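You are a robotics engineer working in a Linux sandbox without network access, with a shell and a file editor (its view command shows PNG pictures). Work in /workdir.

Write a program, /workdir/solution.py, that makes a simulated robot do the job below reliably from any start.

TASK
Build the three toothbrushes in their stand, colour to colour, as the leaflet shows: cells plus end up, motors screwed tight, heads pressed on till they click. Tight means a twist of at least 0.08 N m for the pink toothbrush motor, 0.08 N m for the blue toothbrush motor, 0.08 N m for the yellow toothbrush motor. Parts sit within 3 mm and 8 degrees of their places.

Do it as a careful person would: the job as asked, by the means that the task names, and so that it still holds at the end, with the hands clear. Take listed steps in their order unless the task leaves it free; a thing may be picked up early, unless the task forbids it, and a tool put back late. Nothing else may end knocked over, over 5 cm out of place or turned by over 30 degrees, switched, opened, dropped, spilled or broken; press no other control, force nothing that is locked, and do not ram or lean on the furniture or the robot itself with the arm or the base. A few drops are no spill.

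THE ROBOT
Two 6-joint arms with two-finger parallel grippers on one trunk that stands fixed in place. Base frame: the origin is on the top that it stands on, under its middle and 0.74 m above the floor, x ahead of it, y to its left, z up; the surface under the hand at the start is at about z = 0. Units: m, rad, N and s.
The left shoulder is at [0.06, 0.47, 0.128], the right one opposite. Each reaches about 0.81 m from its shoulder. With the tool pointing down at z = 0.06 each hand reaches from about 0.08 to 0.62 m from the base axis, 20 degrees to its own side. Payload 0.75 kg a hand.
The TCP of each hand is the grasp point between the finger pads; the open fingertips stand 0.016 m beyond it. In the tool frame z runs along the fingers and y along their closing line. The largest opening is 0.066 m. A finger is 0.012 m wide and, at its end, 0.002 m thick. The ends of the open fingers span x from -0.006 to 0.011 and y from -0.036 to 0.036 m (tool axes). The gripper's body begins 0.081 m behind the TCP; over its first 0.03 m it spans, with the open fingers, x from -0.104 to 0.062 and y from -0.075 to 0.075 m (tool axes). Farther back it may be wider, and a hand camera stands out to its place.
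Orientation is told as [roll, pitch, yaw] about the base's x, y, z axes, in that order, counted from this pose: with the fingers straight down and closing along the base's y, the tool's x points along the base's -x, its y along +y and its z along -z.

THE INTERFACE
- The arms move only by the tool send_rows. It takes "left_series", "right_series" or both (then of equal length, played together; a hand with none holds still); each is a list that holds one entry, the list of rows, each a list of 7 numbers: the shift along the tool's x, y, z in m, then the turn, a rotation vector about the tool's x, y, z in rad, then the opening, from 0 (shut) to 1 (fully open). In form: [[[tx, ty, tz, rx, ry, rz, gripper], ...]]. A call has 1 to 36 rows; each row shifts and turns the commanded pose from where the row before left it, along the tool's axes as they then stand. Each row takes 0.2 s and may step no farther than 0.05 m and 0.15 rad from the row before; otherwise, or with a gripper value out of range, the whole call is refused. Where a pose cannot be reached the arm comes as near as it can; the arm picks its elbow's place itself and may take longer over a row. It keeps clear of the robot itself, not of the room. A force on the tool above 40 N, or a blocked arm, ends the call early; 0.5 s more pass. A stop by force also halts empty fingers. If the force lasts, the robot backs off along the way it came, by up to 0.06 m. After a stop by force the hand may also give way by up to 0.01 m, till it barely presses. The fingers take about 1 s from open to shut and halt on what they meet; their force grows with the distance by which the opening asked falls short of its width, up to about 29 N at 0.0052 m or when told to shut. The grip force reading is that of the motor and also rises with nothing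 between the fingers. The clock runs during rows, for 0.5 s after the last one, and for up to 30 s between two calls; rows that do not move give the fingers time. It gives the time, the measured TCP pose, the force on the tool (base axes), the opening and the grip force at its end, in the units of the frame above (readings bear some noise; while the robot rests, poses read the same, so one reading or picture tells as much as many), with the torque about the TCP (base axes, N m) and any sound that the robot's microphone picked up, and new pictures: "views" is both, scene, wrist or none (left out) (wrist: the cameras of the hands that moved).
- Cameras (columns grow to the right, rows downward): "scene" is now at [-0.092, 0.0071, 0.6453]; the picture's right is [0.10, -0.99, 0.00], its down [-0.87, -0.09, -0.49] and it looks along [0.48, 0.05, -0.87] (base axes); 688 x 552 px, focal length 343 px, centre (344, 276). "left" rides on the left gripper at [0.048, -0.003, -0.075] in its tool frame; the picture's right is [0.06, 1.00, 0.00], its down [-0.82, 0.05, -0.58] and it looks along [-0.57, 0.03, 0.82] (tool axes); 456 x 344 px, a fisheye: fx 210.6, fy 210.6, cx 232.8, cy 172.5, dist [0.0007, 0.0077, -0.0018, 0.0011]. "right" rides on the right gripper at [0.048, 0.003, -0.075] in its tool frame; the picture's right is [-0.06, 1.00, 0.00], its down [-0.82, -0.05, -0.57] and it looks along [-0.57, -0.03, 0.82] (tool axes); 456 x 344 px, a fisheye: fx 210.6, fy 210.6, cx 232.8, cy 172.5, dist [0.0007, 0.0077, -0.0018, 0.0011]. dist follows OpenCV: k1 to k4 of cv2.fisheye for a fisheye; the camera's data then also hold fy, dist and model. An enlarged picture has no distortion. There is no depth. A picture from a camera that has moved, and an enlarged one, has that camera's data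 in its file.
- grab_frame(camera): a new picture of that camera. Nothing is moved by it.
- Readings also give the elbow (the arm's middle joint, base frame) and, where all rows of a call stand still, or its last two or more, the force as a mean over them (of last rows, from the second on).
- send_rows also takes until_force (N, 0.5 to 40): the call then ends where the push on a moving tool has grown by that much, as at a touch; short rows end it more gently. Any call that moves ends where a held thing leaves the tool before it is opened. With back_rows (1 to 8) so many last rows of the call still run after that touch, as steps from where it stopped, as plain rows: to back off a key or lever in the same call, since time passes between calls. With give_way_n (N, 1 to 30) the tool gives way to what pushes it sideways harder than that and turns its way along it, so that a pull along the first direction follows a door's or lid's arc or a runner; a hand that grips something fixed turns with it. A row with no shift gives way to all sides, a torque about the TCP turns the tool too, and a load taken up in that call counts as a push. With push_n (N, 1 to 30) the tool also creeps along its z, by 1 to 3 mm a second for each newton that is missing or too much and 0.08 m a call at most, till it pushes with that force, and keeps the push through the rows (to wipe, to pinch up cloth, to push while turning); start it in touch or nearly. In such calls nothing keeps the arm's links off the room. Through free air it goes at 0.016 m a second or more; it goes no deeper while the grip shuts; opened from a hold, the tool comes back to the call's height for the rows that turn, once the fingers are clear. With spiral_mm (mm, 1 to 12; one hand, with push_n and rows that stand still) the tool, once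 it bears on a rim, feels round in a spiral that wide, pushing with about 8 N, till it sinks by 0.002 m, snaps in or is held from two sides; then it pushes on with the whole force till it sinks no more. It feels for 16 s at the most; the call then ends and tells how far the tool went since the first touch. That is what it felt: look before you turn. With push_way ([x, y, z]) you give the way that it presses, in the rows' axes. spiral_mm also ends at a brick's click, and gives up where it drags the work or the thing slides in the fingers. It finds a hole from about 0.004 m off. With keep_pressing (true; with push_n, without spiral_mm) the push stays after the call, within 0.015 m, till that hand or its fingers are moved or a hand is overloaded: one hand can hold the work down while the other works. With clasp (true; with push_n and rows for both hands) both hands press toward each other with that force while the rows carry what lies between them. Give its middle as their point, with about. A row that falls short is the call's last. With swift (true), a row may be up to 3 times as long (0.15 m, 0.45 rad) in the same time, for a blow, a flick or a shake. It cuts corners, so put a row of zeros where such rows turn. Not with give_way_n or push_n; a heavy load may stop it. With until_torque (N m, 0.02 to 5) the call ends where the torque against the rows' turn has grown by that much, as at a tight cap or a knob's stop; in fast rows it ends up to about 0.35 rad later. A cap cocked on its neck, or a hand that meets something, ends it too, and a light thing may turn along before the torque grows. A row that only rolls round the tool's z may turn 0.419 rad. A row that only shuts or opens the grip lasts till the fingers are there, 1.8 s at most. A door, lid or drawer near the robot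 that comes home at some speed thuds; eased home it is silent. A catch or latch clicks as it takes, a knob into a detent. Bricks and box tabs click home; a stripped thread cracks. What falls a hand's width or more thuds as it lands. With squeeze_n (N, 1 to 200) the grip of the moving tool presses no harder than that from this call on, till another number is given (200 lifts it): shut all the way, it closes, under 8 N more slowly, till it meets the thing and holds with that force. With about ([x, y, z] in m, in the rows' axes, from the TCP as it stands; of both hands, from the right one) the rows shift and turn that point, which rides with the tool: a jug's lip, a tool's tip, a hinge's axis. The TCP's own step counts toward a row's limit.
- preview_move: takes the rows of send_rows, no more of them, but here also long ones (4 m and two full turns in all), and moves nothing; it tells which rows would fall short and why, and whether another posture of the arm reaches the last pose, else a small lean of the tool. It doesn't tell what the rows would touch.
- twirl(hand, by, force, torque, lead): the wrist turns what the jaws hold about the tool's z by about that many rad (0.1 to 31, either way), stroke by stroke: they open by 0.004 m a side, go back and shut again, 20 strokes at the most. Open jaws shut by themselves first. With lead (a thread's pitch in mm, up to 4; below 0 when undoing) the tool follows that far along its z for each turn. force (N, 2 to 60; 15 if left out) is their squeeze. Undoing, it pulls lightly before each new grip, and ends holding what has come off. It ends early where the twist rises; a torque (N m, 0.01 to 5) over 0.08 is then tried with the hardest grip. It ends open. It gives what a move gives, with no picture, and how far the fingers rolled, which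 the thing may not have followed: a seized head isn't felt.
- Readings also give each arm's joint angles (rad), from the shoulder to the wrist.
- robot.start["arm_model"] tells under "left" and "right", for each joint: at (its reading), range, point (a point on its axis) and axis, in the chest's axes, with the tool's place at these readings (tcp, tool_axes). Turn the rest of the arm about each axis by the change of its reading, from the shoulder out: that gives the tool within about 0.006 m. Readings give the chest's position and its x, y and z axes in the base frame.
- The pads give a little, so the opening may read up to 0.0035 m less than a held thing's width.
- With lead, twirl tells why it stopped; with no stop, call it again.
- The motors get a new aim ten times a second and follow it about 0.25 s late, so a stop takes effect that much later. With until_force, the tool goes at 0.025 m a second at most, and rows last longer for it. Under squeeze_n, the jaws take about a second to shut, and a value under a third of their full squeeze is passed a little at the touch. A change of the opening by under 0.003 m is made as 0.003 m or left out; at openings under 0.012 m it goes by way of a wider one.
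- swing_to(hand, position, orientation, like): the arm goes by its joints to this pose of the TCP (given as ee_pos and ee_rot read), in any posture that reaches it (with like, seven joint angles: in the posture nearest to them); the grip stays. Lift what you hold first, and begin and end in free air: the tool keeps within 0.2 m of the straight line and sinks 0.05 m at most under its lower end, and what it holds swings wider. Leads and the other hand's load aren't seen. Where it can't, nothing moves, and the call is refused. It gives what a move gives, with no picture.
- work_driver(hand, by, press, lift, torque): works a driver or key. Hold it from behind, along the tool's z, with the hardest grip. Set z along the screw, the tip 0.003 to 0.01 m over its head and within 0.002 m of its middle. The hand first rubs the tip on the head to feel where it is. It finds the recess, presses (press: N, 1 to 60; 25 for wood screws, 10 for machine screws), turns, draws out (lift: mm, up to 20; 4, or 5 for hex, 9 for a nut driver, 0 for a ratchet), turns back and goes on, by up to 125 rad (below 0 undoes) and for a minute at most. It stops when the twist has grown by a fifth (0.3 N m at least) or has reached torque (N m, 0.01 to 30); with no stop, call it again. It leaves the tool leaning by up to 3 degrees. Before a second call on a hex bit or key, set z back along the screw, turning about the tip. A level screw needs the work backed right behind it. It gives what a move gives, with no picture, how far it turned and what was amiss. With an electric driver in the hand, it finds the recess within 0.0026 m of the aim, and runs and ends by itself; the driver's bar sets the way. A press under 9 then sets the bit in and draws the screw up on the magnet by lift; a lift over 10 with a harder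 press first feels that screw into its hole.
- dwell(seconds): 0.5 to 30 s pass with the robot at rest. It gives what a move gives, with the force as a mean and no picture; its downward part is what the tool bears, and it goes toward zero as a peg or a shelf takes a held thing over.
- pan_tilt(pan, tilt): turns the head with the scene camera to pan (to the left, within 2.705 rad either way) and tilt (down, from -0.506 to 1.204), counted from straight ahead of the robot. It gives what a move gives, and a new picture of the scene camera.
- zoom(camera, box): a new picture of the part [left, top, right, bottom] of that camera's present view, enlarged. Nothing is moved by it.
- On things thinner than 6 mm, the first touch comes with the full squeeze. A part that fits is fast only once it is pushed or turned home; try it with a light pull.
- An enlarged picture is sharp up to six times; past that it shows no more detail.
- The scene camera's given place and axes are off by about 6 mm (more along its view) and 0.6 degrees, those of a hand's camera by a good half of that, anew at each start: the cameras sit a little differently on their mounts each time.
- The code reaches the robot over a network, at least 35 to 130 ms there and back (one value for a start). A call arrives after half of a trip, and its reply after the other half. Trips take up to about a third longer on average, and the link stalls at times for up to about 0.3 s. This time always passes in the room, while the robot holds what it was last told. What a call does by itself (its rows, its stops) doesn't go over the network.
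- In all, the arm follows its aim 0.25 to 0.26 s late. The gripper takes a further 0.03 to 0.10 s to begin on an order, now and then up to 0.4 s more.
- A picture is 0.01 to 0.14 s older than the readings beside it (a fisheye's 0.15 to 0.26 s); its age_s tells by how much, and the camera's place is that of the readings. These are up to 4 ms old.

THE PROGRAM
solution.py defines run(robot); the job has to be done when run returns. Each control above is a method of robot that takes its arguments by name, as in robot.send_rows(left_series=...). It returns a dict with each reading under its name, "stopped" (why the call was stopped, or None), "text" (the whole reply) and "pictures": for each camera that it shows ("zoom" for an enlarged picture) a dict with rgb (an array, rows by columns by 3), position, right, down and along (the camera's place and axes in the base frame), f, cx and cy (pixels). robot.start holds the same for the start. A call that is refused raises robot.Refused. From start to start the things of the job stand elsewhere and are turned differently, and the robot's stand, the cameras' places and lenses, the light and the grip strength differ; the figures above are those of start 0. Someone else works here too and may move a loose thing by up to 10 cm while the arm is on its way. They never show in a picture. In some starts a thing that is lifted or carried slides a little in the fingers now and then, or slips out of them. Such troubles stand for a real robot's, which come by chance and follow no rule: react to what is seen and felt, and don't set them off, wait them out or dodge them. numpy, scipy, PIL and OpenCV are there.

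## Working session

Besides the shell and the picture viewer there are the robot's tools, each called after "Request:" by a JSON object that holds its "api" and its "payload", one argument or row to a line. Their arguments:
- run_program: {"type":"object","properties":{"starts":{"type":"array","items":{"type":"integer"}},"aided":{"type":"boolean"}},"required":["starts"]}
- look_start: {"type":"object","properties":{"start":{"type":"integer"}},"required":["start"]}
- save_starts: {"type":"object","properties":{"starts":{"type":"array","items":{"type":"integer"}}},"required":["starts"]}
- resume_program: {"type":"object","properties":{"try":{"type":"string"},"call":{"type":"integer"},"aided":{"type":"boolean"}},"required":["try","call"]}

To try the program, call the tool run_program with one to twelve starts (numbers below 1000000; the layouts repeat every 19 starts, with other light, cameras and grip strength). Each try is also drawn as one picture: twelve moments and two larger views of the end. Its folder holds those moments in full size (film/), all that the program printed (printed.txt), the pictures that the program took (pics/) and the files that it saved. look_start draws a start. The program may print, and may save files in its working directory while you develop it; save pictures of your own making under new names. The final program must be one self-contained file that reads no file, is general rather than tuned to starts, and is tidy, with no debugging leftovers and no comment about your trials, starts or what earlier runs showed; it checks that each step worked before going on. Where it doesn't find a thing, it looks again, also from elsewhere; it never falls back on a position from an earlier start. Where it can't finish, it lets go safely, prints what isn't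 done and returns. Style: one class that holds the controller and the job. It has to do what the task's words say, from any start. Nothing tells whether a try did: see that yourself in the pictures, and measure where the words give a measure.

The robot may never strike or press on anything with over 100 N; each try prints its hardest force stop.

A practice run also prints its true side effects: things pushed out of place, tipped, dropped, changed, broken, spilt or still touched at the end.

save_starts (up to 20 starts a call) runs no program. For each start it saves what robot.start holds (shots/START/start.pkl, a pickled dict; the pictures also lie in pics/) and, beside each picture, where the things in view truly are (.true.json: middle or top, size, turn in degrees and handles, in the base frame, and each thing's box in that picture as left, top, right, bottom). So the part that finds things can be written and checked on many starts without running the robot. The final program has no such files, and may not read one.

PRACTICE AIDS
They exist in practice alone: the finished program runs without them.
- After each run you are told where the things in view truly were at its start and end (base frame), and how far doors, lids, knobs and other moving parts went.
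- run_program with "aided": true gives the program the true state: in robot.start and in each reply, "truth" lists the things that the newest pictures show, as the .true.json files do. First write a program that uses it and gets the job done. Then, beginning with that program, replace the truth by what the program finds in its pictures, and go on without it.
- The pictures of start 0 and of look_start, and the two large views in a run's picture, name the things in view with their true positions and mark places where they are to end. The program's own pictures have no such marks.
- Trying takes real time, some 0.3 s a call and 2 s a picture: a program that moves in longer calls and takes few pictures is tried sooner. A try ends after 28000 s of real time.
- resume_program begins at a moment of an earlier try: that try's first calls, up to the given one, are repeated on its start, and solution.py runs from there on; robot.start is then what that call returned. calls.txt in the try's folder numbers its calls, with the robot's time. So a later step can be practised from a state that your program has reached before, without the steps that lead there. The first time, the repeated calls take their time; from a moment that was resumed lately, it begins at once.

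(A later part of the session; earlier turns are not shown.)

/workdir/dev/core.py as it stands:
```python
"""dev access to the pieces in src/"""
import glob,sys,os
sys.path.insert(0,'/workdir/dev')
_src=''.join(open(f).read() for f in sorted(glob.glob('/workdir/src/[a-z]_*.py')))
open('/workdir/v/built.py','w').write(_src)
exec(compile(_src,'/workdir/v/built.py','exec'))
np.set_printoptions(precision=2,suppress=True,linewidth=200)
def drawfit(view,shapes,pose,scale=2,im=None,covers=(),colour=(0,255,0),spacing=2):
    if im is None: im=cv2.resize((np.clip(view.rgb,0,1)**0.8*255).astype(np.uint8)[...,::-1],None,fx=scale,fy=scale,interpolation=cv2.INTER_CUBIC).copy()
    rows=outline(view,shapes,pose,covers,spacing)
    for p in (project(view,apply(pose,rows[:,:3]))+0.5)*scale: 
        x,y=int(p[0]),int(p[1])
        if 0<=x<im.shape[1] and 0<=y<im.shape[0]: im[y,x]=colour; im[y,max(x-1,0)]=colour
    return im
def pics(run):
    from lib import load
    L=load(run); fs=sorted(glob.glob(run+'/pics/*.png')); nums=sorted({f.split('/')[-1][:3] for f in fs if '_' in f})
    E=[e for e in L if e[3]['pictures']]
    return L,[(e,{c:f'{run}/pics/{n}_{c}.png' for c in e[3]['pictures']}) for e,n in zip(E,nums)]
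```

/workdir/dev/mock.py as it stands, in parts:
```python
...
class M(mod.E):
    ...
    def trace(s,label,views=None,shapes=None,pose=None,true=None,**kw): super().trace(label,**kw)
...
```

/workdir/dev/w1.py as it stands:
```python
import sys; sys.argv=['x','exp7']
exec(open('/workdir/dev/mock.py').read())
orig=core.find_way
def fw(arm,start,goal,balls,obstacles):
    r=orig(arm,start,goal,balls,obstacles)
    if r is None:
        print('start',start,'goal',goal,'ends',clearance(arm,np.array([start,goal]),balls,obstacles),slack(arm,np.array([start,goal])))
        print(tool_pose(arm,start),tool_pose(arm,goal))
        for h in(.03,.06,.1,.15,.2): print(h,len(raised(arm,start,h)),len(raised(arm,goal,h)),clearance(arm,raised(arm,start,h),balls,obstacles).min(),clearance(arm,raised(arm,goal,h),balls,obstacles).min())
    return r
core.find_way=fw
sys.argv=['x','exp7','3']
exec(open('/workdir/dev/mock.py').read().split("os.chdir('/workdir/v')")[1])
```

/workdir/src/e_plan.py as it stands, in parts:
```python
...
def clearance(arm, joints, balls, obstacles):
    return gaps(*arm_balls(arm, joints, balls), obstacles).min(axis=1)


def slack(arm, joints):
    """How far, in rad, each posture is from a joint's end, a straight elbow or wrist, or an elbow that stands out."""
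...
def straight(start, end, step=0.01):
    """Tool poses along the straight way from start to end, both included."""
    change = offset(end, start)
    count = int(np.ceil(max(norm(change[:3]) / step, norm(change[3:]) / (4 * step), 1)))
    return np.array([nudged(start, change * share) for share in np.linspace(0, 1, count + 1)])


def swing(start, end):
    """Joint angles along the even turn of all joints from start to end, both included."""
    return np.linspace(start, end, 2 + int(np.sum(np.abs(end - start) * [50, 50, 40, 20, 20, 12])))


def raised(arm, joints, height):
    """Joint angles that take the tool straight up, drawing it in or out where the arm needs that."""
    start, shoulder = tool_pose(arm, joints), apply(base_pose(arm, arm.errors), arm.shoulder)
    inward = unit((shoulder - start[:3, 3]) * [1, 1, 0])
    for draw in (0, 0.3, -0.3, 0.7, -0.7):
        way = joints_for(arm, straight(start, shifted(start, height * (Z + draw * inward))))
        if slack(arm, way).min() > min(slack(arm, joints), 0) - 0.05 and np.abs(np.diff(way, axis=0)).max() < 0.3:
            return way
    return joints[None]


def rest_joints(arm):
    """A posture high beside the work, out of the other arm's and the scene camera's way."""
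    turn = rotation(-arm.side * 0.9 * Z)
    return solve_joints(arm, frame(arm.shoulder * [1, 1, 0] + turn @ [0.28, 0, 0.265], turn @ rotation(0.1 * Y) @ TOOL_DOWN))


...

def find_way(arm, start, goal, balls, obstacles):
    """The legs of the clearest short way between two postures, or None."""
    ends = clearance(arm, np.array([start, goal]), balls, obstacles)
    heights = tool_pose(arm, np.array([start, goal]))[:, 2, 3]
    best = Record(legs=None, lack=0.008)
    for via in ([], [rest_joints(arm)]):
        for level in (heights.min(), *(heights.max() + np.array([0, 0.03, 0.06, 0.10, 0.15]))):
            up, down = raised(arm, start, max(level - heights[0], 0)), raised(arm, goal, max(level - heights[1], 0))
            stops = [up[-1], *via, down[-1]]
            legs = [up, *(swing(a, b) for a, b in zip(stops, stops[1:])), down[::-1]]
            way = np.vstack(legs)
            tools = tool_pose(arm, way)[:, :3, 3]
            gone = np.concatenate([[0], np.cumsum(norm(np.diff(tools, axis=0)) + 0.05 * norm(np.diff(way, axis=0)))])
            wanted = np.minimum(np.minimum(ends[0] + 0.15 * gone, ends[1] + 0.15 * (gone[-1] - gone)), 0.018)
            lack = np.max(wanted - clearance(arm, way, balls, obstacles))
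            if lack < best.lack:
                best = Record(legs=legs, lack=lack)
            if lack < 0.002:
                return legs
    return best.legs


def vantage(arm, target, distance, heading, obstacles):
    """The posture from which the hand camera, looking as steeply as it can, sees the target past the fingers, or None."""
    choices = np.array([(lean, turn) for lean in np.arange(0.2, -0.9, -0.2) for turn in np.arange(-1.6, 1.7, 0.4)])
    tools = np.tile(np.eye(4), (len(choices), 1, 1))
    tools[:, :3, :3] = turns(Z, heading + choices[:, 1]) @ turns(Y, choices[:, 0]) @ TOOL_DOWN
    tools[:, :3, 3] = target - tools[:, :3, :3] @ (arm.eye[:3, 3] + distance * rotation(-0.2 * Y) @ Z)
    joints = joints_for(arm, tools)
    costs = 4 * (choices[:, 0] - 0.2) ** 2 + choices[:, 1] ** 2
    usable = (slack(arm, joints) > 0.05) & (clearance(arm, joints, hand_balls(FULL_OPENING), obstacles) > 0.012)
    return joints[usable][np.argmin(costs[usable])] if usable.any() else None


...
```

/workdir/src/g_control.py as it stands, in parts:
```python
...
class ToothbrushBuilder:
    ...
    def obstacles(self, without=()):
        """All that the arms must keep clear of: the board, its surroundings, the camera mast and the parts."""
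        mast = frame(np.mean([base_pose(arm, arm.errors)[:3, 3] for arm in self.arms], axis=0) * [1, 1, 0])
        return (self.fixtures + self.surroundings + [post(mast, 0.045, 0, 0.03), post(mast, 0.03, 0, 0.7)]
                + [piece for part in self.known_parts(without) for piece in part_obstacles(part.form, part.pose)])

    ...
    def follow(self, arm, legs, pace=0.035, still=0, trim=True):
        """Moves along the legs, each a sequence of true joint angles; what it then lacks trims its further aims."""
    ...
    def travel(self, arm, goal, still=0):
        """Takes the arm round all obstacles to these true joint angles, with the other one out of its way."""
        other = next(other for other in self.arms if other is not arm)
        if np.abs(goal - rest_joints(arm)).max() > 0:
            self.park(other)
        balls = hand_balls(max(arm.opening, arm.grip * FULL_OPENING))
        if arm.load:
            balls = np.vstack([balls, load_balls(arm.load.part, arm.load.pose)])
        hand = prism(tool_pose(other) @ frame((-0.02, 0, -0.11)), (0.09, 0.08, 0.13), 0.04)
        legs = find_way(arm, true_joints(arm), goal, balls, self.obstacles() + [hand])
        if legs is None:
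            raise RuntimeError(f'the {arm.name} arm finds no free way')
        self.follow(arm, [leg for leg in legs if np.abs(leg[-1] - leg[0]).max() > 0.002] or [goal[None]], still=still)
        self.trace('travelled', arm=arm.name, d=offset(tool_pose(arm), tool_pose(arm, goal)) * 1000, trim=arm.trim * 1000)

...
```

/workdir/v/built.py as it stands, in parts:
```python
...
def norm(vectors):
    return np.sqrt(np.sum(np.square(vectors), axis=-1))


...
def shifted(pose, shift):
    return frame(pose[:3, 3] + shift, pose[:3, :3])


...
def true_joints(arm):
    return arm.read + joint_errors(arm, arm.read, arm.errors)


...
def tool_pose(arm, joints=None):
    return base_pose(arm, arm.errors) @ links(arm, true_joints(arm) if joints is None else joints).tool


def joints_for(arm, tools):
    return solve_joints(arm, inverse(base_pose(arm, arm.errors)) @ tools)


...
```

```bash
cd /workdir; python3 - <<'E'
p='src/e_plan.py'; s=open(p).read()
old=s[s.index("def find_way"):s.index("def vantage")]
new='''def find_way(arm, start, goal, balls, obstacles):
    """The legs of the clearest short way between two postures, or None, and how much room that way lacks."""
    ends = clearance(arm, np.array([start, goal]), balls, obstacles)
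    heights = tool_pose(arm, np.array([start, goal]))[:, 2, 3]
    best = Record(legs=None, lack=np.inf)
    for via in ([], [rest_joints(arm)]):
        for level in (heights.min(), *(heights.max() + np.array([0, 0.03, 0.06, 0.10, 0.15]))):
            up, down = raised(arm, start, max(level - heights[0], 0)), raised(arm, goal, max(level - heights[1], 0))
            stops = [up[-1], *via, down[-1]]
            legs = [up, *(swing(a, b) for a, b in zip(stops, stops[1:])), down[::-1]]
            way = np.vstack(legs)
            tools = tool_pose(arm, way)[:, :3, 3]
            gone = np.concatenate([[0], np.cumsum(norm(np.diff(tools, axis=0)) + 0.05 * norm(np.diff(way, axis=0)))])
            wanted = np.minimum(np.minimum(ends[0] + 0.15 * gone, ends[1] + 0.15 * (gone[-1] - gone)), 0.018)
            room = clearance(arm, way, balls, obstacles)
            if np.max(wanted - room) < best.lack - 0.001 and np.all(room > np.minimum(wanted - 0.003, 0.0005)):
                best = Record(legs=legs, lack=np.max(wanted - room))
            if best.lack < 0.002:
                return best
    return best


'''
s=s.replace(old,new); open(p,'w').write(s)
p='src/g_control.py'; s=open(p).read()
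s=s.replace('''        legs = find_way(arm, true_joints(arm), goal, balls, self.obstacles() + [hand])
        if legs is None:''','''        way = find_way(arm, true_joints(arm), goal, balls, self.obstacles() + [hand])
        if way.legs is None:''')
s=s.replace('''        self.follow(arm, [leg for leg in legs if np.abs(leg[-1] - leg[0]).max() > 0.002] or [goal[None]], still=still)
        self.trace('travelled', arm=arm.name,''','''        legs = [leg for leg in way.legs if np.abs(leg[-1] - leg[0]).max() > 0.002] or [goal[None]]
        self.follow(arm, legs, 0.035 if way.lack < 0.004 else 0.018, still)
        self.trace('travelled', arm=arm.name, lack=way.lack * 1000,''')
open(p,'w').write(s)
E
export OMP_NUM_THREADS=1; python3 dev/mock.py exp7 3 5 6 7 8 9 10 11 2>&1 | tail -30
```

```text
3 t=236 calls=101 pics=40 cpu=2 5
5 t=223 calls=100 pics=40 cpu=4 5
6 t=271 calls=118 pics=46 cpu=7 5
7 t=238 calls=103 pics=40 cpu=2 5
8 t=251 calls=115 pics=46 cpu=5 5
    s.checkpoint(kind); s.advance(kind)
                        ~~~~~~~~~^^^^^^
  File "/workdir/v/built.py", line 1603, in advance
    if self.take(move):
       ~~~~~~~~~^^^^^^
  File "/workdir/dev/mock.py", line 33, in take
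    def take(s,m): s.mw=m.width; return super().take(m)
                                        ~~~~~~~~~~~~^^^
  File "/workdir/v/built.py", line 1402, in take
    self.travel(arm, joints_for(arm, planned @ move.grasp @ back), still=2)
    ~~~~~~~~~~~^^^^^^^^^^^^^^^^^^^^^^^^^^^^^^^^^^^^^^^^^^^^^^^^^^^^^^^^^^^^
  File "/workdir/v/built.py", line 1199, in travel
    raise RuntimeError(f'the {arm.name} arm finds no free way')
RuntimeError: the left arm finds no free way

9 t=275 calls=116 pics=44 cpu=7 4
10 t=236 calls=101 pics=40 cpu=3 5
11 t=223 calls=100 pics=40 cpu=2 5
```

```bash
cd /workdir; tail -8 v/mock_9.txt | cut -c1-200; sed -i "s/if r is None/if r.legs is None/; s/'exp7','3'/'exp7','9'/" dev/w1.py; python3 dev/w1.py 2>&1 | head -14
```

```text
 262.0 #109 load part=pink head hits=100 share=0.9 d=[-0. -0.  0.  0. -0.  0.]
 264.6 #112   down d=[ 0.   0.  -0.5  0.  -0.   0. ]
 265.4 #113   opened d=[0. 0. 0. 0. 0. 0.]
 267.8 #114 look arm=right hits=100 share=0.9 d=[0. 0. 0. 0. 0. 0.]
 267.8 #114 refit part=pink head hits=100 share=0.9 d=[0. 0. 0. 0. 0. 0.] at=[ -66.  -160.    13.5]
 267.8 #115 CHECKPOINT what=head cpu=7.24
 267.8 #115 MOVE part=pink head arm=left cost=0.427 lean=12 w=14 pocket=0 goal=[  0.  62. 156.]
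 274.8 #116 travelled arm=right lack=-5.72 d=[ 0.  -0.   0.2  0.4 -0.6 -0. ] trim=[ 0.   0.5 -0.   0.  -0.1  0. ]
start [ 0.9    -0.1918  1.6622 -0.      1.7707 -0.    ] goal [ 1.5129  0.783   0.7275 -0.0479  1.4284  0.205 ] ends [0.03   0.0138] [0.1666 0.2816]
[[-0.6182  0.7831 -0.067   0.0606]
 [ 0.7795  0.6218  0.0752  0.2291]
 [ 0.1006 -0.0058 -0.9949  0.2625]
 [ 0.      0.      0.      1.    ]] [[-0.2532  0.9659  0.0538 -0.0703]
 [ 0.9448  0.2588 -0.2008 -0.1441]
 [-0.2079  0.     -0.9781  0.1203]
 [ 0.      0.      0.      1.    ]]
0.03 5 4 0.03 0.013814411373373942
0.06 7 8 0.03 0.009819471845982919
0.1 11 12 0.03 0.008836766426979642
0.15 1 20 0.03 -0.025838198701266704
0.2 1 26 0.03 -0.02585472650634854
Traceback (most recent call last):
```

```bash
cd /workdir; python3 - <<'E'
p='src/e_plan.py'; s=open(p).read()
old=s[s.index("def raised"):s.index("def rest_joints")]
new='''def raised(arm, joints, height):
    """Joint angles that lift the tool: straight up as far as the arm allows, then on by the shoulder or the elbow."""
    start = tool_pose(arm, joints)
    way = joints_for(arm, straight(start, shifted(start, height * Z)))
    good = (slack(arm, way[1:]) > min(slack(arm, joints), 0.05) - 0.05) & (np.abs(np.diff(way, axis=0)).max(axis=1) < 0.3)
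    if good.all():
        return way
    way = way[:1 + np.argmin(good)]
    turn = -np.eye(6)[1 if way[-1, 1] > 0.1 else 2]
    reached, further = tool_pose(arm, way[-1] + np.outer([0, 0.1], turn))[:, 2, 3] - start[2, 3]
    return np.vstack([way, swing(way[-1], way[-1] + turn * 0.1 * (height - reached) / max(further - reached, 0.02))[1:]])


'''
s=s.replace(old,new); open(p,'w').write(s)
E
export OMP_NUM_THREADS=1; python3 dev/mock.py exp7 9 3 1 2>&1 | tail -30
```

```text
(); b.go()
                      ~~~~^^
  File "/workdir/dev/exp7.py", line 21, in go
    s.checkpoint(kind); s.advance(kind)
                        ~~~~~~~~~^^^^^^
  File "/workdir/v/built.py", line 1606, in advance
    (self.set_down if move.pocket is None else self.seat)(move)
    ~~~~~~~~~~~~~~~~~~~~~~~~~~~~~~~~~~~~~~~~~~~~~~~~~~~~~^^^^^^
  File "/workdir/v/built.py", line 1486, in seat
    self.travel(arm, joints_for(arm, self.hold_at(arm, goal)), still=2)
    ~~~~~~~~~~~^^^^^^^^^^^^^^^^^^^^^^^^^^^^^^^^^^^^^^^^^^^^^^^^^^^^^^^^
  File "/workdir/v/built.py", line 1201, in travel
    raise RuntimeError(f'the {arm.name} arm finds no free way')
RuntimeError: the right arm finds no free way

9 t=225 calls=90 pics=34 cpu=5 3
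3 t=236 calls=101 pics=40 cpu=2 5
1 t=237 calls=101 pics=40 cpu=2 5
```

Request:
{"api": "run_program", "payload": {
  "starts": [0,2,4,15],
  "aided": true
}}

```text
start 0: the program ran to its end; ended at 348 s after 238 calls; force stops 0; side effects: none; picture: runs/020_start0/film.png
truly, at the start (base frame, m): pink toothbrush handle middle [0.291, 0.211, 0.049], turned -90.0 degrees; toothbrush dry cell middle [0.203, 0.179, 0.039], turned 28.0 degrees; pink name ring middle [0.189, -0.146, 0.018], turned -47.0 degrees; blue toothbrush handle middle [0.348, 0.401, 0.012], turned -138.0 degrees; toothbrush dry cell middle [0.201, 0.211, 0.039], turned -90.0 degrees; blue name ring middle [0.227, 0.139, 0.018], turned 57.0 degrees; yellow toothbrush handle middle [0.25, 0.182, 0.049], turned -102.0 degrees; toothbrush dry cell middle [0.254, 0.255, 0.039], turned 134.0 degrees; yellow name ring middle [0.171, -0.227, 0.018], turned -90.0 degrees; pink toothbrush motor middle [0.351, -0.24, 0.012], turned 32.0 degrees; pink bristled brush head middle [0.229, -0.171, 0.052], turned -90.0 degrees; blue toothbrush motor middle [0.285, 0.088, 0.026], turned 148.0 degrees; blue bristled brush head middle [0.229, -0.227, 0.052], turned -90.0 degrees; yellow toothbrush motor middle [0.267, -0.18, 0.026], turned -168.0 degrees; yellow bristled brush head middle [0.229, -0.115, 0.052], turned -90.0 degrees; toothbrush leaflet middle [0.448, 0.025, 0.133], turned -90.0 degrees
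truly, at the end (base frame, m): pink toothbrush handle middle [0.291, 0.211, 0.049], turned -90.0 degrees; toothbrush dry cell middle [0.231, -0.042, 0.082], turned 130.0 degrees; pink name ring middle [0.189, -0.146, 0.018], turned -47.0 degrees; blue toothbrush handle middle [0.348, 0.401, 0.012], turned -138.0 degrees; toothbrush dry cell middle [0.201, 0.211, 0.039], turned -90.0 degrees; blue name ring middle [0.227, 0.139, 0.018], turned 57.0 degrees; yellow toothbrush handle middle [0.231, -0.042, 0.061], turned -90.0 degrees; toothbrush dry cell middle [0.254, 0.255, 0.039], turned 134.0 degrees; yellow name ring middle [0.232, -0.042, 0.153], turned -10.0 degrees; pink toothbrush motor middle [0.351, -0.24, 0.012], turned 32.0 degrees; pink bristled brush head middle [0.229, -0.171, 0.052], turned -90.0 degrees; blue toothbrush motor middle [0.285, 0.088, 0.026], turned 148.0 degrees; blue bristled brush head middle [0.229, -0.227, 0.052], turned -90.0 degrees; yellow toothbrush motor middle [0.231, -0.042, 0.13], turned 117.0 degrees; yellow bristled brush head middle [0.229, -0.043, 0.195], turned -90.0 degrees; stone toothbrush stand middle [0.231, 0.02, 0.032], turned -90.0 degrees
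colour 2 0
Traceback (most recent call last):
  File "solution.py", line 25, in run
    try: b.go()
         ~~~~^^
  File "solution.py", line 21, in go
    s.checkpoint(kind); s.advance(kind)
                        ~~~~~~~~~^^^^^^
  File "/workdir/v/built.py", line 1601, in advance
    move = self.choose_move(kind)
  File "solution.py", line 14, in choose_move
    m=min(M,key=lambda m:m.cost); return m if np.isfinite(m.cost) else None
ValueError: min() iterable argument is empty

start 2: the program ran to its end; ended at 370 s after 333 calls; force stops 0; side effects: brush head yellow is still touched; picture: runs/020_start2/film.png
truly, at the start (base frame, m): pink toothbrush handle middle [0.195, 0.156, 0.049], turned -45.0 degrees; toothbrush dry cell middle [0.114, -0.056, 0.039], turned -158.0 degrees; pink name ring middle [0.116, 0.069, 0.018], turned -153.0 degrees; blue toothbrush handle middle [0.306, 0.256, 0.035], turned 89.0 degrees; toothbrush dry cell middle [0.09, 0.165, 0.039], turned 70.0 degrees; blue name ring middle [0.219, -0.262, 0.018], turned 70.0 degrees; yellow toothbrush handle middle [0.244, -0.072, 0.049], turned -83.0 degrees; toothbrush dry cell middle [0.102, 0.258, 0.025], turned 107.0 degrees; yellow name ring middle [0.237, -0.336, 0.004], turned 118.0 degrees; pink toothbrush motor middle [0.278, -0.281, 0.027], turned 49.0 degrees; pink bristled brush head middle [0.179, -0.221, 0.052], turned -90.0 degrees; blue toothbrush motor middle [0.254, -0.141, 0.027], turned 150.0 degrees; blue bristled brush head middle [0.179, -0.277, 0.052], turned -90.0 degrees; yellow toothbrush motor middle [0.241, -0.221, 0.055], turned -90.0 degrees; yellow bristled brush head middle [0.179, -0.165, 0.052], turned -90.0 degrees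; toothbrush leaflet middle [0.393, -0.025, 0.133], turned -90.0 degrees
truly, at the end (base frame, m): pink toothbrush handle middle [0.195, 0.156, 0.049], turned -45.0 degrees; toothbrush dry cell middle [0.181, -0.091, 0.082], turned -92.0 degrees; pink name ring middle [0.116, 0.069, 0.018], turned -153.0 degrees; blue toothbrush handle middle [0.306, 0.256, 0.035], turned 89.0 degrees; toothbrush dry cell middle [0.09, 0.165, 0.039], turned 70.0 degrees; yellow toothbrush handle middle [0.181, -0.092, 0.061], turned -90.0 degrees; toothbrush dry cell middle [0.102, 0.258, 0.025], turned 107.0 degrees; yellow name ring middle [0.181, -0.092, 0.153], turned 17.0 degrees; pink toothbrush motor middle [0.276, -0.278, 0.026], turned 134.0 degrees; pink bristled brush head middle [0.179, -0.221, 0.052], turned -90.0 degrees; blue toothbrush motor middle [0.253, -0.142, 0.027], turned -140.0 degrees; blue bristled brush head middle [0.179, -0.277, 0.052], turned -90.0 degrees; yellow toothbrush motor middle [0.181, -0.092, 0.13], turned 158.0 degrees; yellow bristled brush head middle [0.179, -0.092, 0.214], turned -90.0 degrees; stone toothbrush stand middle [0.181, -0.03, 0.032], turned -90.0 degrees; toothbrush parts board middle [0.181, -0.03, 0.014], turned -90.0 degrees
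colour 2 0
Traceback (most recent call last):
  File "solution.py", line 25, in run
    try: b.go()
         ~~~~^^
  File "solution.py", line 21, in go
    s.checkpoint(kind); s.advance(kind)
                        ~~~~~~~~~^^^^^^
  File "/workdir/v/built.py", line 1606, in advance
    (self.set_down if move.pocket is None else self.seat)(move)
    ~~~~~~~~~~~~~~~~~~~~~~~~~~~~~~~~~~~~~~~~~~~~~~~~~~~~~^^^^^^
  File "/workdir/v/built.py", line 1503, in seat
    raise RuntimeError(f'the {part.name} does not go in')
RuntimeError: the yellow head does not go in

start 4: the program ran to its end; ended at 266 s after 228 calls; force stops 0; side effects: none; picture: runs/020_start4/film.png
truly, at the start (base frame, m): pink toothbrush handle middle [0.241, 0.161, 0.049], turned -90.0 degrees; toothbrush dry cell middle [0.103, 0.03, 0.039], turned 127.0 degrees; pink name ring middle [0.091, -0.082, 0.018], turned -74.0 degrees; blue toothbrush handle middle [0.305, 0.253, 0.035], turned 41.0 degrees; toothbrush dry cell middle [0.218, 0.227, 0.039], turned -157.0 degrees; blue name ring middle [0.092, -0.221, 0.018], turned 130.0 degrees; yellow toothbrush handle middle [0.256, -0.031, 0.049], turned -35.0 degrees; toothbrush dry cell middle [0.098, 0.262, 0.025], turned 70.0 degrees; yellow name ring middle [0.143, -0.245, 0.018], turned -74.0 degrees; pink toothbrush motor middle [0.038, -0.272, 0.012], turned 38.0 degrees; pink bristled brush head middle [0.179, -0.221, 0.052], turned -90.0 degrees; blue toothbrush motor middle [0.241, -0.165, 0.055], turned -90.0 degrees; blue bristled brush head middle [0.179, -0.277, 0.052], turned -90.0 degrees; yellow toothbrush motor middle [0.255, -0.239, 0.027], turned -149.0 degrees; yellow bristled brush head middle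 [0.179, -0.165, 0.052], turned -90.0 degrees; toothbrush leaflet middle [0.391, -0.03, 0.133], turned -90.0 degrees
truly, at the end (base frame, m): pink toothbrush handle middle [0.241, 0.161, 0.049], turned -90.0 degrees; toothbrush dry cell middle [0.181, -0.093, 0.082], turned 144.0 degrees; pink name ring middle [0.091, -0.082, 0.018], turned -74.0 degrees; blue toothbrush handle middle [0.305, 0.253, 0.035], turned 41.0 degrees; toothbrush dry cell middle [0.218, 0.227, 0.039], turned -157.0 degrees; blue name ring middle [0.092, -0.221, 0.018], turned 130.0 degrees; yellow toothbrush handle middle [0.181, -0.093, 0.061], turned -90.0 degrees; toothbrush dry cell middle [0.098, 0.262, 0.025], turned 70.0 degrees; yellow name ring middle [0.157, -0.016, 0.054], turned -151.0 degrees; pink toothbrush motor middle [0.038, -0.272, 0.012], turned 38.0 degrees; pink bristled brush head middle [0.179, -0.221, 0.052], turned -90.0 degrees; blue toothbrush motor middle [0.241, -0.165, 0.055], turned -90.0 degrees; blue bristled brush head middle [0.179, -0.277, 0.052], turned -90.0 degrees; yellow toothbrush motor middle [0.287, -0.09, 0.018], turned 3.0 degrees; yellow bristled brush head middle [0.176, -0.096, 0.144], turned -90.0 degrees; stone toothbrush stand middle [0.181, -0.03, 0.032], turned -90.0 degrees
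colour 2 0
Traceback (most recent call last):
  File "solution.py", line 25, in run
    try: b.go()
         ~~~~^^
  File "solution.py", line 21, in go
    s.checkpoint(kind); s.advance(kind)
                        ~~~~~~~~~^^^^^^
  File "/workdir/v/built.py", line 1601, in advance
    move = self.choose_move(kind)
  File "solution.py", line 14, in choose_move
    m=min(M,key=lambda m:m.cost); return m if np.isfinite(m.cost) else None
ValueError: min() iterable argument is empty

start 15: the program ran to its end; ended at 87 s after 60 calls; force stops 1, the hardest at 46 N; side effects: none; picture: runs/020_start15/film.png
truly, at the start (base frame, m): pink toothbrush handle middle [0.341, 0.261, 0.049], turned -90.0 degrees; toothbrush dry cell middle [0.221, 0.082, 0.039], turned -96.0 degrees; pink name ring middle [0.226, 0.209, 0.018], turned 130.0 degrees; blue toothbrush handle middle [0.439, 0.364, 0.012], turned 87.0 degrees; toothbrush dry cell middle [0.187, 0.276, 0.039], turned 170.0 degrees; blue name ring middle [0.245, -0.126, 0.018], turned -168.0 degrees; yellow toothbrush handle middle [0.356, 0.04, 0.049], turned -79.0 degrees; toothbrush dry cell middle [0.172, 0.327, 0.025], turned -62.0 degrees; yellow name ring middle [0.187, -0.203, 0.018], turned 148.0 degrees; pink toothbrush motor middle [0.355, -0.192, 0.026], turned 157.0 degrees; pink bristled brush head middle [0.279, -0.121, 0.052], turned -90.0 degrees; blue toothbrush motor middle [0.341, -0.065, 0.055], turned -90.0 degrees; blue bristled brush head middle [0.279, -0.177, 0.052], turned -90.0 degrees; yellow toothbrush motor middle [0.341, -0.121, 0.055], turned -90.0 degrees; yellow bristled brush head middle [0.279, -0.065, 0.052], turned -90.0 degrees; stone toothbrush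 stand middle [0.281, 0.07, 0.032], turned -90.0 degrees
truly, at the end (base frame, m): pink toothbrush handle middle [0.341, 0.261, 0.049], turned -90.0 degrees; toothbrush dry cell middle [0.221, 0.082, 0.039], turned -96.0 degrees; pink name ring middle [0.226, 0.209, 0.018], turned 130.0 degrees; blue toothbrush handle middle [0.439, 0.364, 0.012], turned 87.0 degrees; toothbrush dry cell middle [0.187, 0.276, 0.039], turned 170.0 degrees; blue name ring middle [0.245, -0.126, 0.018], turned -168.0 degrees; yellow toothbrush handle middle [0.356, 0.04, 0.049], turned -79.0 degrees; toothbrush dry cell middle [0.172, 0.327, 0.025], turned -62.0 degrees; yellow name ring middle [0.187, -0.203, 0.018], turned 148.0 degrees; pink toothbrush motor middle [0.355, -0.192, 0.026], turned 157.0 degrees; pink bristled brush head middle [0.279, -0.121, 0.052], turned -90.0 degrees; blue toothbrush motor middle [0.341, -0.065, 0.055], turned -90.0 degrees; blue bristled brush head middle [0.279, -0.177, 0.052], turned -90.0 degrees; yellow toothbrush motor middle [0.341, -0.121, 0.055], turned -90.0 degrees; yellow bristled brush head middle [0.279, -0.065, 0.052], turned -90.0 degrees; small yellow t-shirt middle [0.399, -0.351, 0.032], its own corners (two of the hem, then the upper outer ends) [[0.32, -0.355, 0.001], [0.392, -0.347, 0.001], [0.448, -0.449, 0.001], [0.344, -0.274, 0.001]], the middle of its top edge [0.483, -0.373, 0.005], 20% lying open
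colour 1 0
^^^^^^^^^^^^^^^^
  File "/workdir/v/built.py", line 1146, in follow
    reply = self.send(arm, rows[first:first + 36])
  File "/workdir/dev/harness.py", line 57, in send
    before=arm.read; r=super().send(arm,rows,**kw)
                       ~~~~~~~~~~~~^^^^^^^^^^^^^^^
  File "/workdir/v/built.py", line 1121, in send
    raise RuntimeError(f"the {arm.name} arm was stopped: {reply['stopped']}")
RuntimeError: the left arm was stopped: stopped in row 14 (left hand): the force on the tool passed its limit at 46 N (the readings are from after the stop); the commanded pose is now the measured one
```

```bash
cd /workdir; ls; ls src dev; wc -l src/*; ls runs | tail -20
```

```text
dev
mont.py
pics
runs
shots
solution.py
src
start0
v
dev:
__pycache__
cam.py
core.py
exp.py
exp1.py
exp2.py
exp3.py
exp4.py
exp5.py
exp6.py
exp7.py
harness.py
kin.py
lib.py
m1.py
mock.py
o1.py
old
p1.py
p2.py
p3.py
q1.py
q2.py
q3.py
q4.py
q5.py
q6.py
q7.py
s1.py
s2.py
s3.py
s4.py
s5.py
s6.py
s7.py
s8.py
s9.py
sheet.py
t1.py
t2.py
t3.py
t4.py
t5.py
t6.py
t7.py
t8.py
tr.py
truth.py
vis.py
w1.py

src:
a_geometry.py
b_things.py
c_vision.py
d_arm.py
e_plan.py
f_search.py
g_control.py
h_handling.py
i_job.py
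  161 src/a_geometry.py
  109 src/b_things.py
  165 src/c_vision.py
  150 src/d_arm.py
  316 src/e_plan.py
  176 src/f_search.py
  307 src/g_control.py
  169 src/h_handling.py
   54 src/i_job.py
 1607 total
018_start11
018_start12
018_start13
018_start14
018_start15
018_start16
018_start17
018_start18
019_start1
019_start10
019_start17
019_start18
019_start2
019_start3
019_start6
019_start8
020_start0
020_start15
020_start2
020_start4
```

```bash
cd /workdir; cat src/a_geometry.py src/b_things.py
```

```text
"""Builds three battery toothbrushes in their stand with a two-armed robot.

The world frame is that of the work board: its origin lies on the table under the middle of the stand, y runs along
the stand towards the pink pocket and x points away from the labels. A part's own frame has its origin in the middle
of its foot and z along its axis. Poses are 4 x 4 matrices, units are m, rad and N.
"""
from functools import cache
from itertools import combinations
from types import SimpleNamespace as Record

import cv2
import numpy as np
from scipy.spatial import ConvexHull
from scipy.spatial.transform import Rotation

X, Y, Z = np.eye(3)
PINK, BLUE, YELLOW, PURPLE, WHITE, BLACK, GREEN, WOOD = range(8)
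ANY, SHADE = -1, -2


# ---------------------------------------------------------------------------------------------------------------------
# Poses

def frame(position=(0, 0, 0), axes=np.eye(3)):
    pose = np.eye(4)
    pose[:3, 3], pose[:3, :3] = position, axes
    return pose


def rotation(vector):
    return cv2.Rodrigues(np.asarray(vector, float))[0]


def inverse(pose):
    return frame(-pose[:3, :3].T @ pose[:3, 3], pose[:3, :3].T)


def apply(pose, points):
    return np.asarray(points, float) @ pose[:3, :3].T + pose[:3, 3]


def norm(vectors):
    return np.sqrt(np.sum(np.square(vectors), axis=-1))


def unit(vectors):
    return np.asarray(vectors, float) / np.maximum(norm(vectors), 1e-12)[..., None]


def cross(a, b):
    return a[..., [1, 2, 0]] * b[..., [2, 0, 1]] - a[..., [2, 0, 1]] * b[..., [1, 2, 0]]


def angle_between(a, b):
    return np.arccos(np.clip(unit(a) @ unit(b), -1, 1))


def turn_onto(a, b):
    """The least rotation that takes direction a to direction b."""
    return rotation(unit(cross(a, b)) * angle_between(a, b))


def shifted(pose, shift):
    return frame(pose[:3, 3] + shift, pose[:3, :3])


def nudged(pose, step):
    """The pose shifted by step[:3] and turned about its own origin by step[3:], both in the outer axes."""
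    return frame(pose[:3, 3] + step[:3], rotation(step[3:]) @ pose[:3, :3])


def offset(pose, reference):
    """The step that nudges the reference to the pose."""
    turn = Rotation.from_matrix(pose[:3, :3] @ reference[:3, :3].T).as_rotvec()
    return np.concatenate([pose[:3, 3] - reference[:3, 3], turn])


def lattice(*ranges):
    return np.stack(np.meshgrid(*ranges, indexing='ij'), axis=-1).reshape(-1, len(ranges))


def ramp(value, zero, one):
    return np.clip((value - zero) / (one - zero), 0, 1)


# ---------------------------------------------------------------------------------------------------------------------
# Shapes: convex solids and flat marks, each with its colour and the colour expected beyond its outline.
# A solid of ANY colour is not looked for; it only hides other things.

def solid(points, colour, beyond=ANY):
    points = np.asarray(points, float)
    hull = ConvexHull(points)
    planes, face = np.unique(hull.equations.round(6), axis=0, return_inverse=True)
    face = face.ravel()
    edges = np.array([(*np.delete(hull.simplices[i], k), face[i], face[j]) for i, row in enumerate(hull.neighbors)
                      for k, j in enumerate(row) if i < j and face[i] != face[j]])
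    centre = (points.max(0) + points.min(0)) / 2
    return Record(points=points[hull.vertices], planes=planes, ends=points[edges[:, :2]], faces=edges[:, 2:],
                  centre=centre, radius=norm(points - centre).max(), colour=colour, beyond=beyond)


def mark(corners, facing, colour, beyond):
    """A flat patch of this colour or, with SHADE beyond, a hole in a face of this colour."""
    corners = np.asarray(corners, float)
    return Record(points=corners, planes=None, ends=np.stack([corners, np.roll(corners, -1, 0)], 1), facing=facing,
                  centre=corners.mean(0), colour=colour, beyond=beyond)


def circle(radius, height, at=(0, 0), sides=24):
    angles = np.arange(sides) * 2 * np.pi / sides
    return np.column_stack([at[0] + radius * np.cos(angles), at[1] + radius * np.sin(angles), np.full(sides, height)])


def rounded_square(half_x, half_y, height, power):
    points = circle(1, height, sides=32)
    points[:, :2] = np.sign(points[:, :2]) * np.abs(points[:, :2]) ** (2 / power) * [half_x, half_y]
    return points


def rectangle(xs, ys, height):
    return np.array([(xs[0], ys[0], height), (xs[1], ys[0], height), (xs[1], ys[1], height), (xs[0], ys[1], height)])


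def lathe(profile, colour, beyond=ANY, at=(0, 0)):
    return solid(np.vstack([circle(radius, height, at) for radius, height in profile]), colour, beyond)


def block(xs, ys, zs, colour, beyond=ANY, bevel=0.0):
    corners = np.vstack([rectangle(xs, ys, z) for z in zs])
    inward = np.sign(corners.mean(0) - corners) * bevel
    return solid(np.vstack([corners + inward * (1 - axis) for axis in (X, Y, Z)]), colour, beyond)


def silhouette(shape, eye):
    """The edges that make up the shape's outline as seen from the eye."""
    if shape.planes is None:
        return shape.ends if unit(eye - shape.centre) @ shape.facing > 0.2 else shape.ends[:0]
    front = shape.planes[:, :3] @ eye + shape.planes[:, 3] > 0
    return shape.ends[front[shape.faces[:, 0]] != front[shape.faces[:, 1]]]


def hidden_by(shapes, eye, points, slack=0.0005):
    """Which of the points lie behind or within one of the solids."""
    rays = points - eye
    length = norm(rays)
    hidden = np.zeros(len(points), bool)
    for shape in shapes:
        if shape.planes is None:
            continue
        towards = shape.centre - eye
        near = towards @ towards - (rays @ towards / length) ** 2 < shape.radius ** 2
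        if near.any():
            start = shape.planes[:, :3] @ eye + shape.planes[:, 3] + slack / 2
            slope = rays[near] @ shape.planes[:, :3].T + 1e-12
            crossing = -start / slope
            enter = np.where(slope < 0, crossing, 0).max(1)
            leave = np.where(slope > 0, crossing, np.inf).min(1)
            hidden[near] |= (enter < leave) & (enter < 1 - slack / length[near])
    return hidden


# ---------------------------------------------------------------------------------------------------------------------
# The things of the job

COLOUR_NAMES = {PINK: 'pink', BLUE: 'blue', YELLOW: 'yellow', PURPLE: 'dry'}
POCKET_Y = {PINK: 0.062, BLUE: 0.0, YELLOW: -0.062}
BOARD_HALF, BOARD_TOP, STAND_TOP = np.array([0.095, 0.280]), 0.014, 0.050
HOLDER_Y = (0.135, 0.191, 0.247)


def board_shapes():
    shapes = [block((-0.0301, 0.0301), (-0.0941, 0.0941), (BOARD_TOP, STAND_TOP), WHITE, GREEN, 0.0013),
              block((-0.0343, 0.0343), (-0.0985, 0.0985), (BOARD_TOP, 0.019), ANY),
              mark(rectangle((-0.092, 0.092), (-0.2769, 0.2769), 0.0143), Z, GREEN, WOOD)]
    for y in HOLDER_Y:
        shapes += [block((0.0451, 0.0749), (y - 0.0168, y + 0.0168), (BOARD_TOP, 0.022), ANY),
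                   lathe([(0.0115, BOARD_TOP), (0.0115, 0.028)], BLACK, GREEN, (-0.030, y)),
                   lathe([(0.009, BOARD_TOP), (0.009, 0.024)], BLACK, GREEN, (0.060, -y))]
    for colour, y in POCKET_Y.items():
        front = rectangle((0.0236, 0.0465), (y - 0.0172, y + 0.0172), -0.0301)[:, ::-1]
        shapes += [mark(rectangle((-0.0263, -0.0156), (y - 0.0128, y + 0.0128), STAND_TOP), Z, colour, WHITE),
                   mark(front, -X, colour, WHITE)]
    return shapes


def part_shapes(kind, colour):
    if kind == 'handle':
        body = [rounded_square(0.0111 - inset, 0.0130 - inset, height, 3.2)
                for inset, height in ((0.0016, 0), (0, 0.002), (0, 0.0605), (0.0016, 0.0623))]
        return [solid(np.vstack(body), colour), lathe([(0.0095, 0.0615), (0.0095, 0.070)], WHITE),
                mark(circle(0.0075, 0.070), Z, WHITE, SHADE)]
    if kind == 'cell':
        return [lathe([(0.0071, 0), (0.0071, 0.0338)], PURPLE), lathe([(0.0071, 0.0338), (0.0071, 0.0487)], WHITE)]
    if kind == 'motor':
        return [lathe([(0.0126, 0), (0.0126, 0.034), (0.009, 0.0598)], colour),
                lathe([(0.004, 0.059), (0.004, 0.080), (0.0024, 0.082)], WHITE)]
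    if kind == 'ring':
        return [lathe([(0.009, 0), (0.009, 0.008)], colour), mark(circle(0.0045, 0.008), Z, colour, SHADE),
                mark(circle(0.0045, 0), -Z, colour, SHADE)]
    return [lathe([(0.0071, 0), (0.0071, 0.015)], WHITE), lathe([(0.0071, 0.015), (0.0058, 0.0267)], colour),
            lathe([(0.0058, 0.0267), (0.0032, 0.039)], WHITE), lathe([(0.0032, 0.038), (0.0029, 0.053)], WHITE),
            block((-0.0022, 0.0028), (-0.0053, 0.0053), (0.052, 0.0753), WHITE, bevel=0.001),
            block((-0.011, -0.0022), (-0.0042, 0.0042), (0.0565, 0.0728), colour)]


BOARD = board_shapes()


# The parts in the leaflet's order. bulk: cylinders (radius, from, to) that fill the part; grips: the heights on the part
# at which the pads may take it, each with the place along the tool's z where its axis then crosses them and its width
# there; mouth, seat and home: the heights of its foot where it meets what takes it, where it is let go and where it
# ends; fits: the numbers of the SPINS at which it fits; symmetry: after how many of them it looks the same again.
SPINS = np.radians(np.arange(0, 360, 15))
FORMS = {
    'handle': Record(length=0.070, bulk=[(0.013, 0, 0.062), (0.0095, 0.062, 0.070)],
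                     grips=[(0.050, 0.009, 0.026), (0.040, 0.009, 0.026)],
                     mouth=STAND_TOP, seat=0.026, home=0.026, fits=[0, 12], symmetry=12, base=None, capture=0.003),
    'cell': Record(length=0.050, bulk=[(0.007, 0, 0.050)],
                   grips=[(0.042, 0.0115, 0.014), (0.042, 0.0135, 0.014), (0.025, 0.012, 0.014)],
                   mouth=0.096, seat=0.060, home=0.057, fits=range(24), symmetry=1, base='handle', capture=0.002),
    'motor': Record(length=0.082, bulk=[(0.0126, 0, 0.045), (0.0105, 0.045, 0.060), (0.004, 0.060, 0.082)],
                    grips=[(0.029, 0.009, 0.025), (0.017, 0.0115, 0.025), (0.042, 0.0115, 0.024), (0.071, 0.012, 0.008)],
                    mouth=0.107, seat=0.094, home=0.088, fits=range(24), symmetry=1, base='handle', capture=0.003),
    'ring': Record(length=0.008, bulk=[(0.009, 0, 0.008)],
                   grips=[(0.0045, 0.0135, 0.018)],
                   mouth=0.170, seat=0.150, home=0.148, fits=range(24), symmetry=1, base='motor', capture=0.002),
    'head': Record(length=0.075, bulk=[(0.007, 0, 0.035), (0.005, 0.035, 0.052), (0.009, 0.052, 0.075)],
                   grips=[(0.012, 0.009, 0.014), (0.013, 0.0125, 0.014)],
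                   mouth=0.170, seat=0.156, home=0.156, fits=[0], symmetry=24, base='motor', capture=0.0014)}
KINDS = list(FORMS)


def make_part(kind, colour):
    return Record(kind=kind, colour=colour, name=f'{COLOUR_NAMES[colour]} {kind}', form=FORMS[kind],
                  shapes=part_shapes(kind, colour), pose=None, pocket=None, done=False)


def corners(part, pose):
    return apply(pose, np.vstack([shape.points for shape in part.shapes]))


def over_pocket(pocket, height):
    return frame((0, POCKET_Y[pocket], height))


def ground(points):
    """The height of the board or the table under the points."""
    return np.where(np.all(np.abs(points[..., :2]) < BOARD_HALF, axis=-1), BOARD_TOP, 0.0)


def standing(spots):
    """The poses of a part that stands on these spots."""
    poses = np.tile(np.eye(4), (len(spots), 1, 1))
    poses[:, :2, 3], poses[:, 2, 3] = spots, ground(spots)
    return poses


def lying(form, spots, heading):
    """The poses of a part that lies with its middle over these spots, its top towards the heading and its x down."""
    along, (radius, _, _) = rotation(heading * Z) @ X, form.bulk[0]
    body = max(high for size, _, high in form.bulk if size > 0.75 * radius)
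    middles = np.column_stack([spots, np.zeros(len(spots))])
    foot, top = (middles + along * (height - form.length / 2) for height in (0, body))
    foot[:, 2], top[:, 2] = ground(foot) + radius, ground(top) + radius
    poses = np.tile(np.eye(4), (len(spots), 1, 1))
    poses[:, :3, 1], poses[:, :3, 2], poses[:, :3, 3] = cross(Z, along), unit(top - foot), foot
    poses[:, :3, 0] = cross(poses[:, :3, 1], poses[:, :3, 2])
    return poses
```

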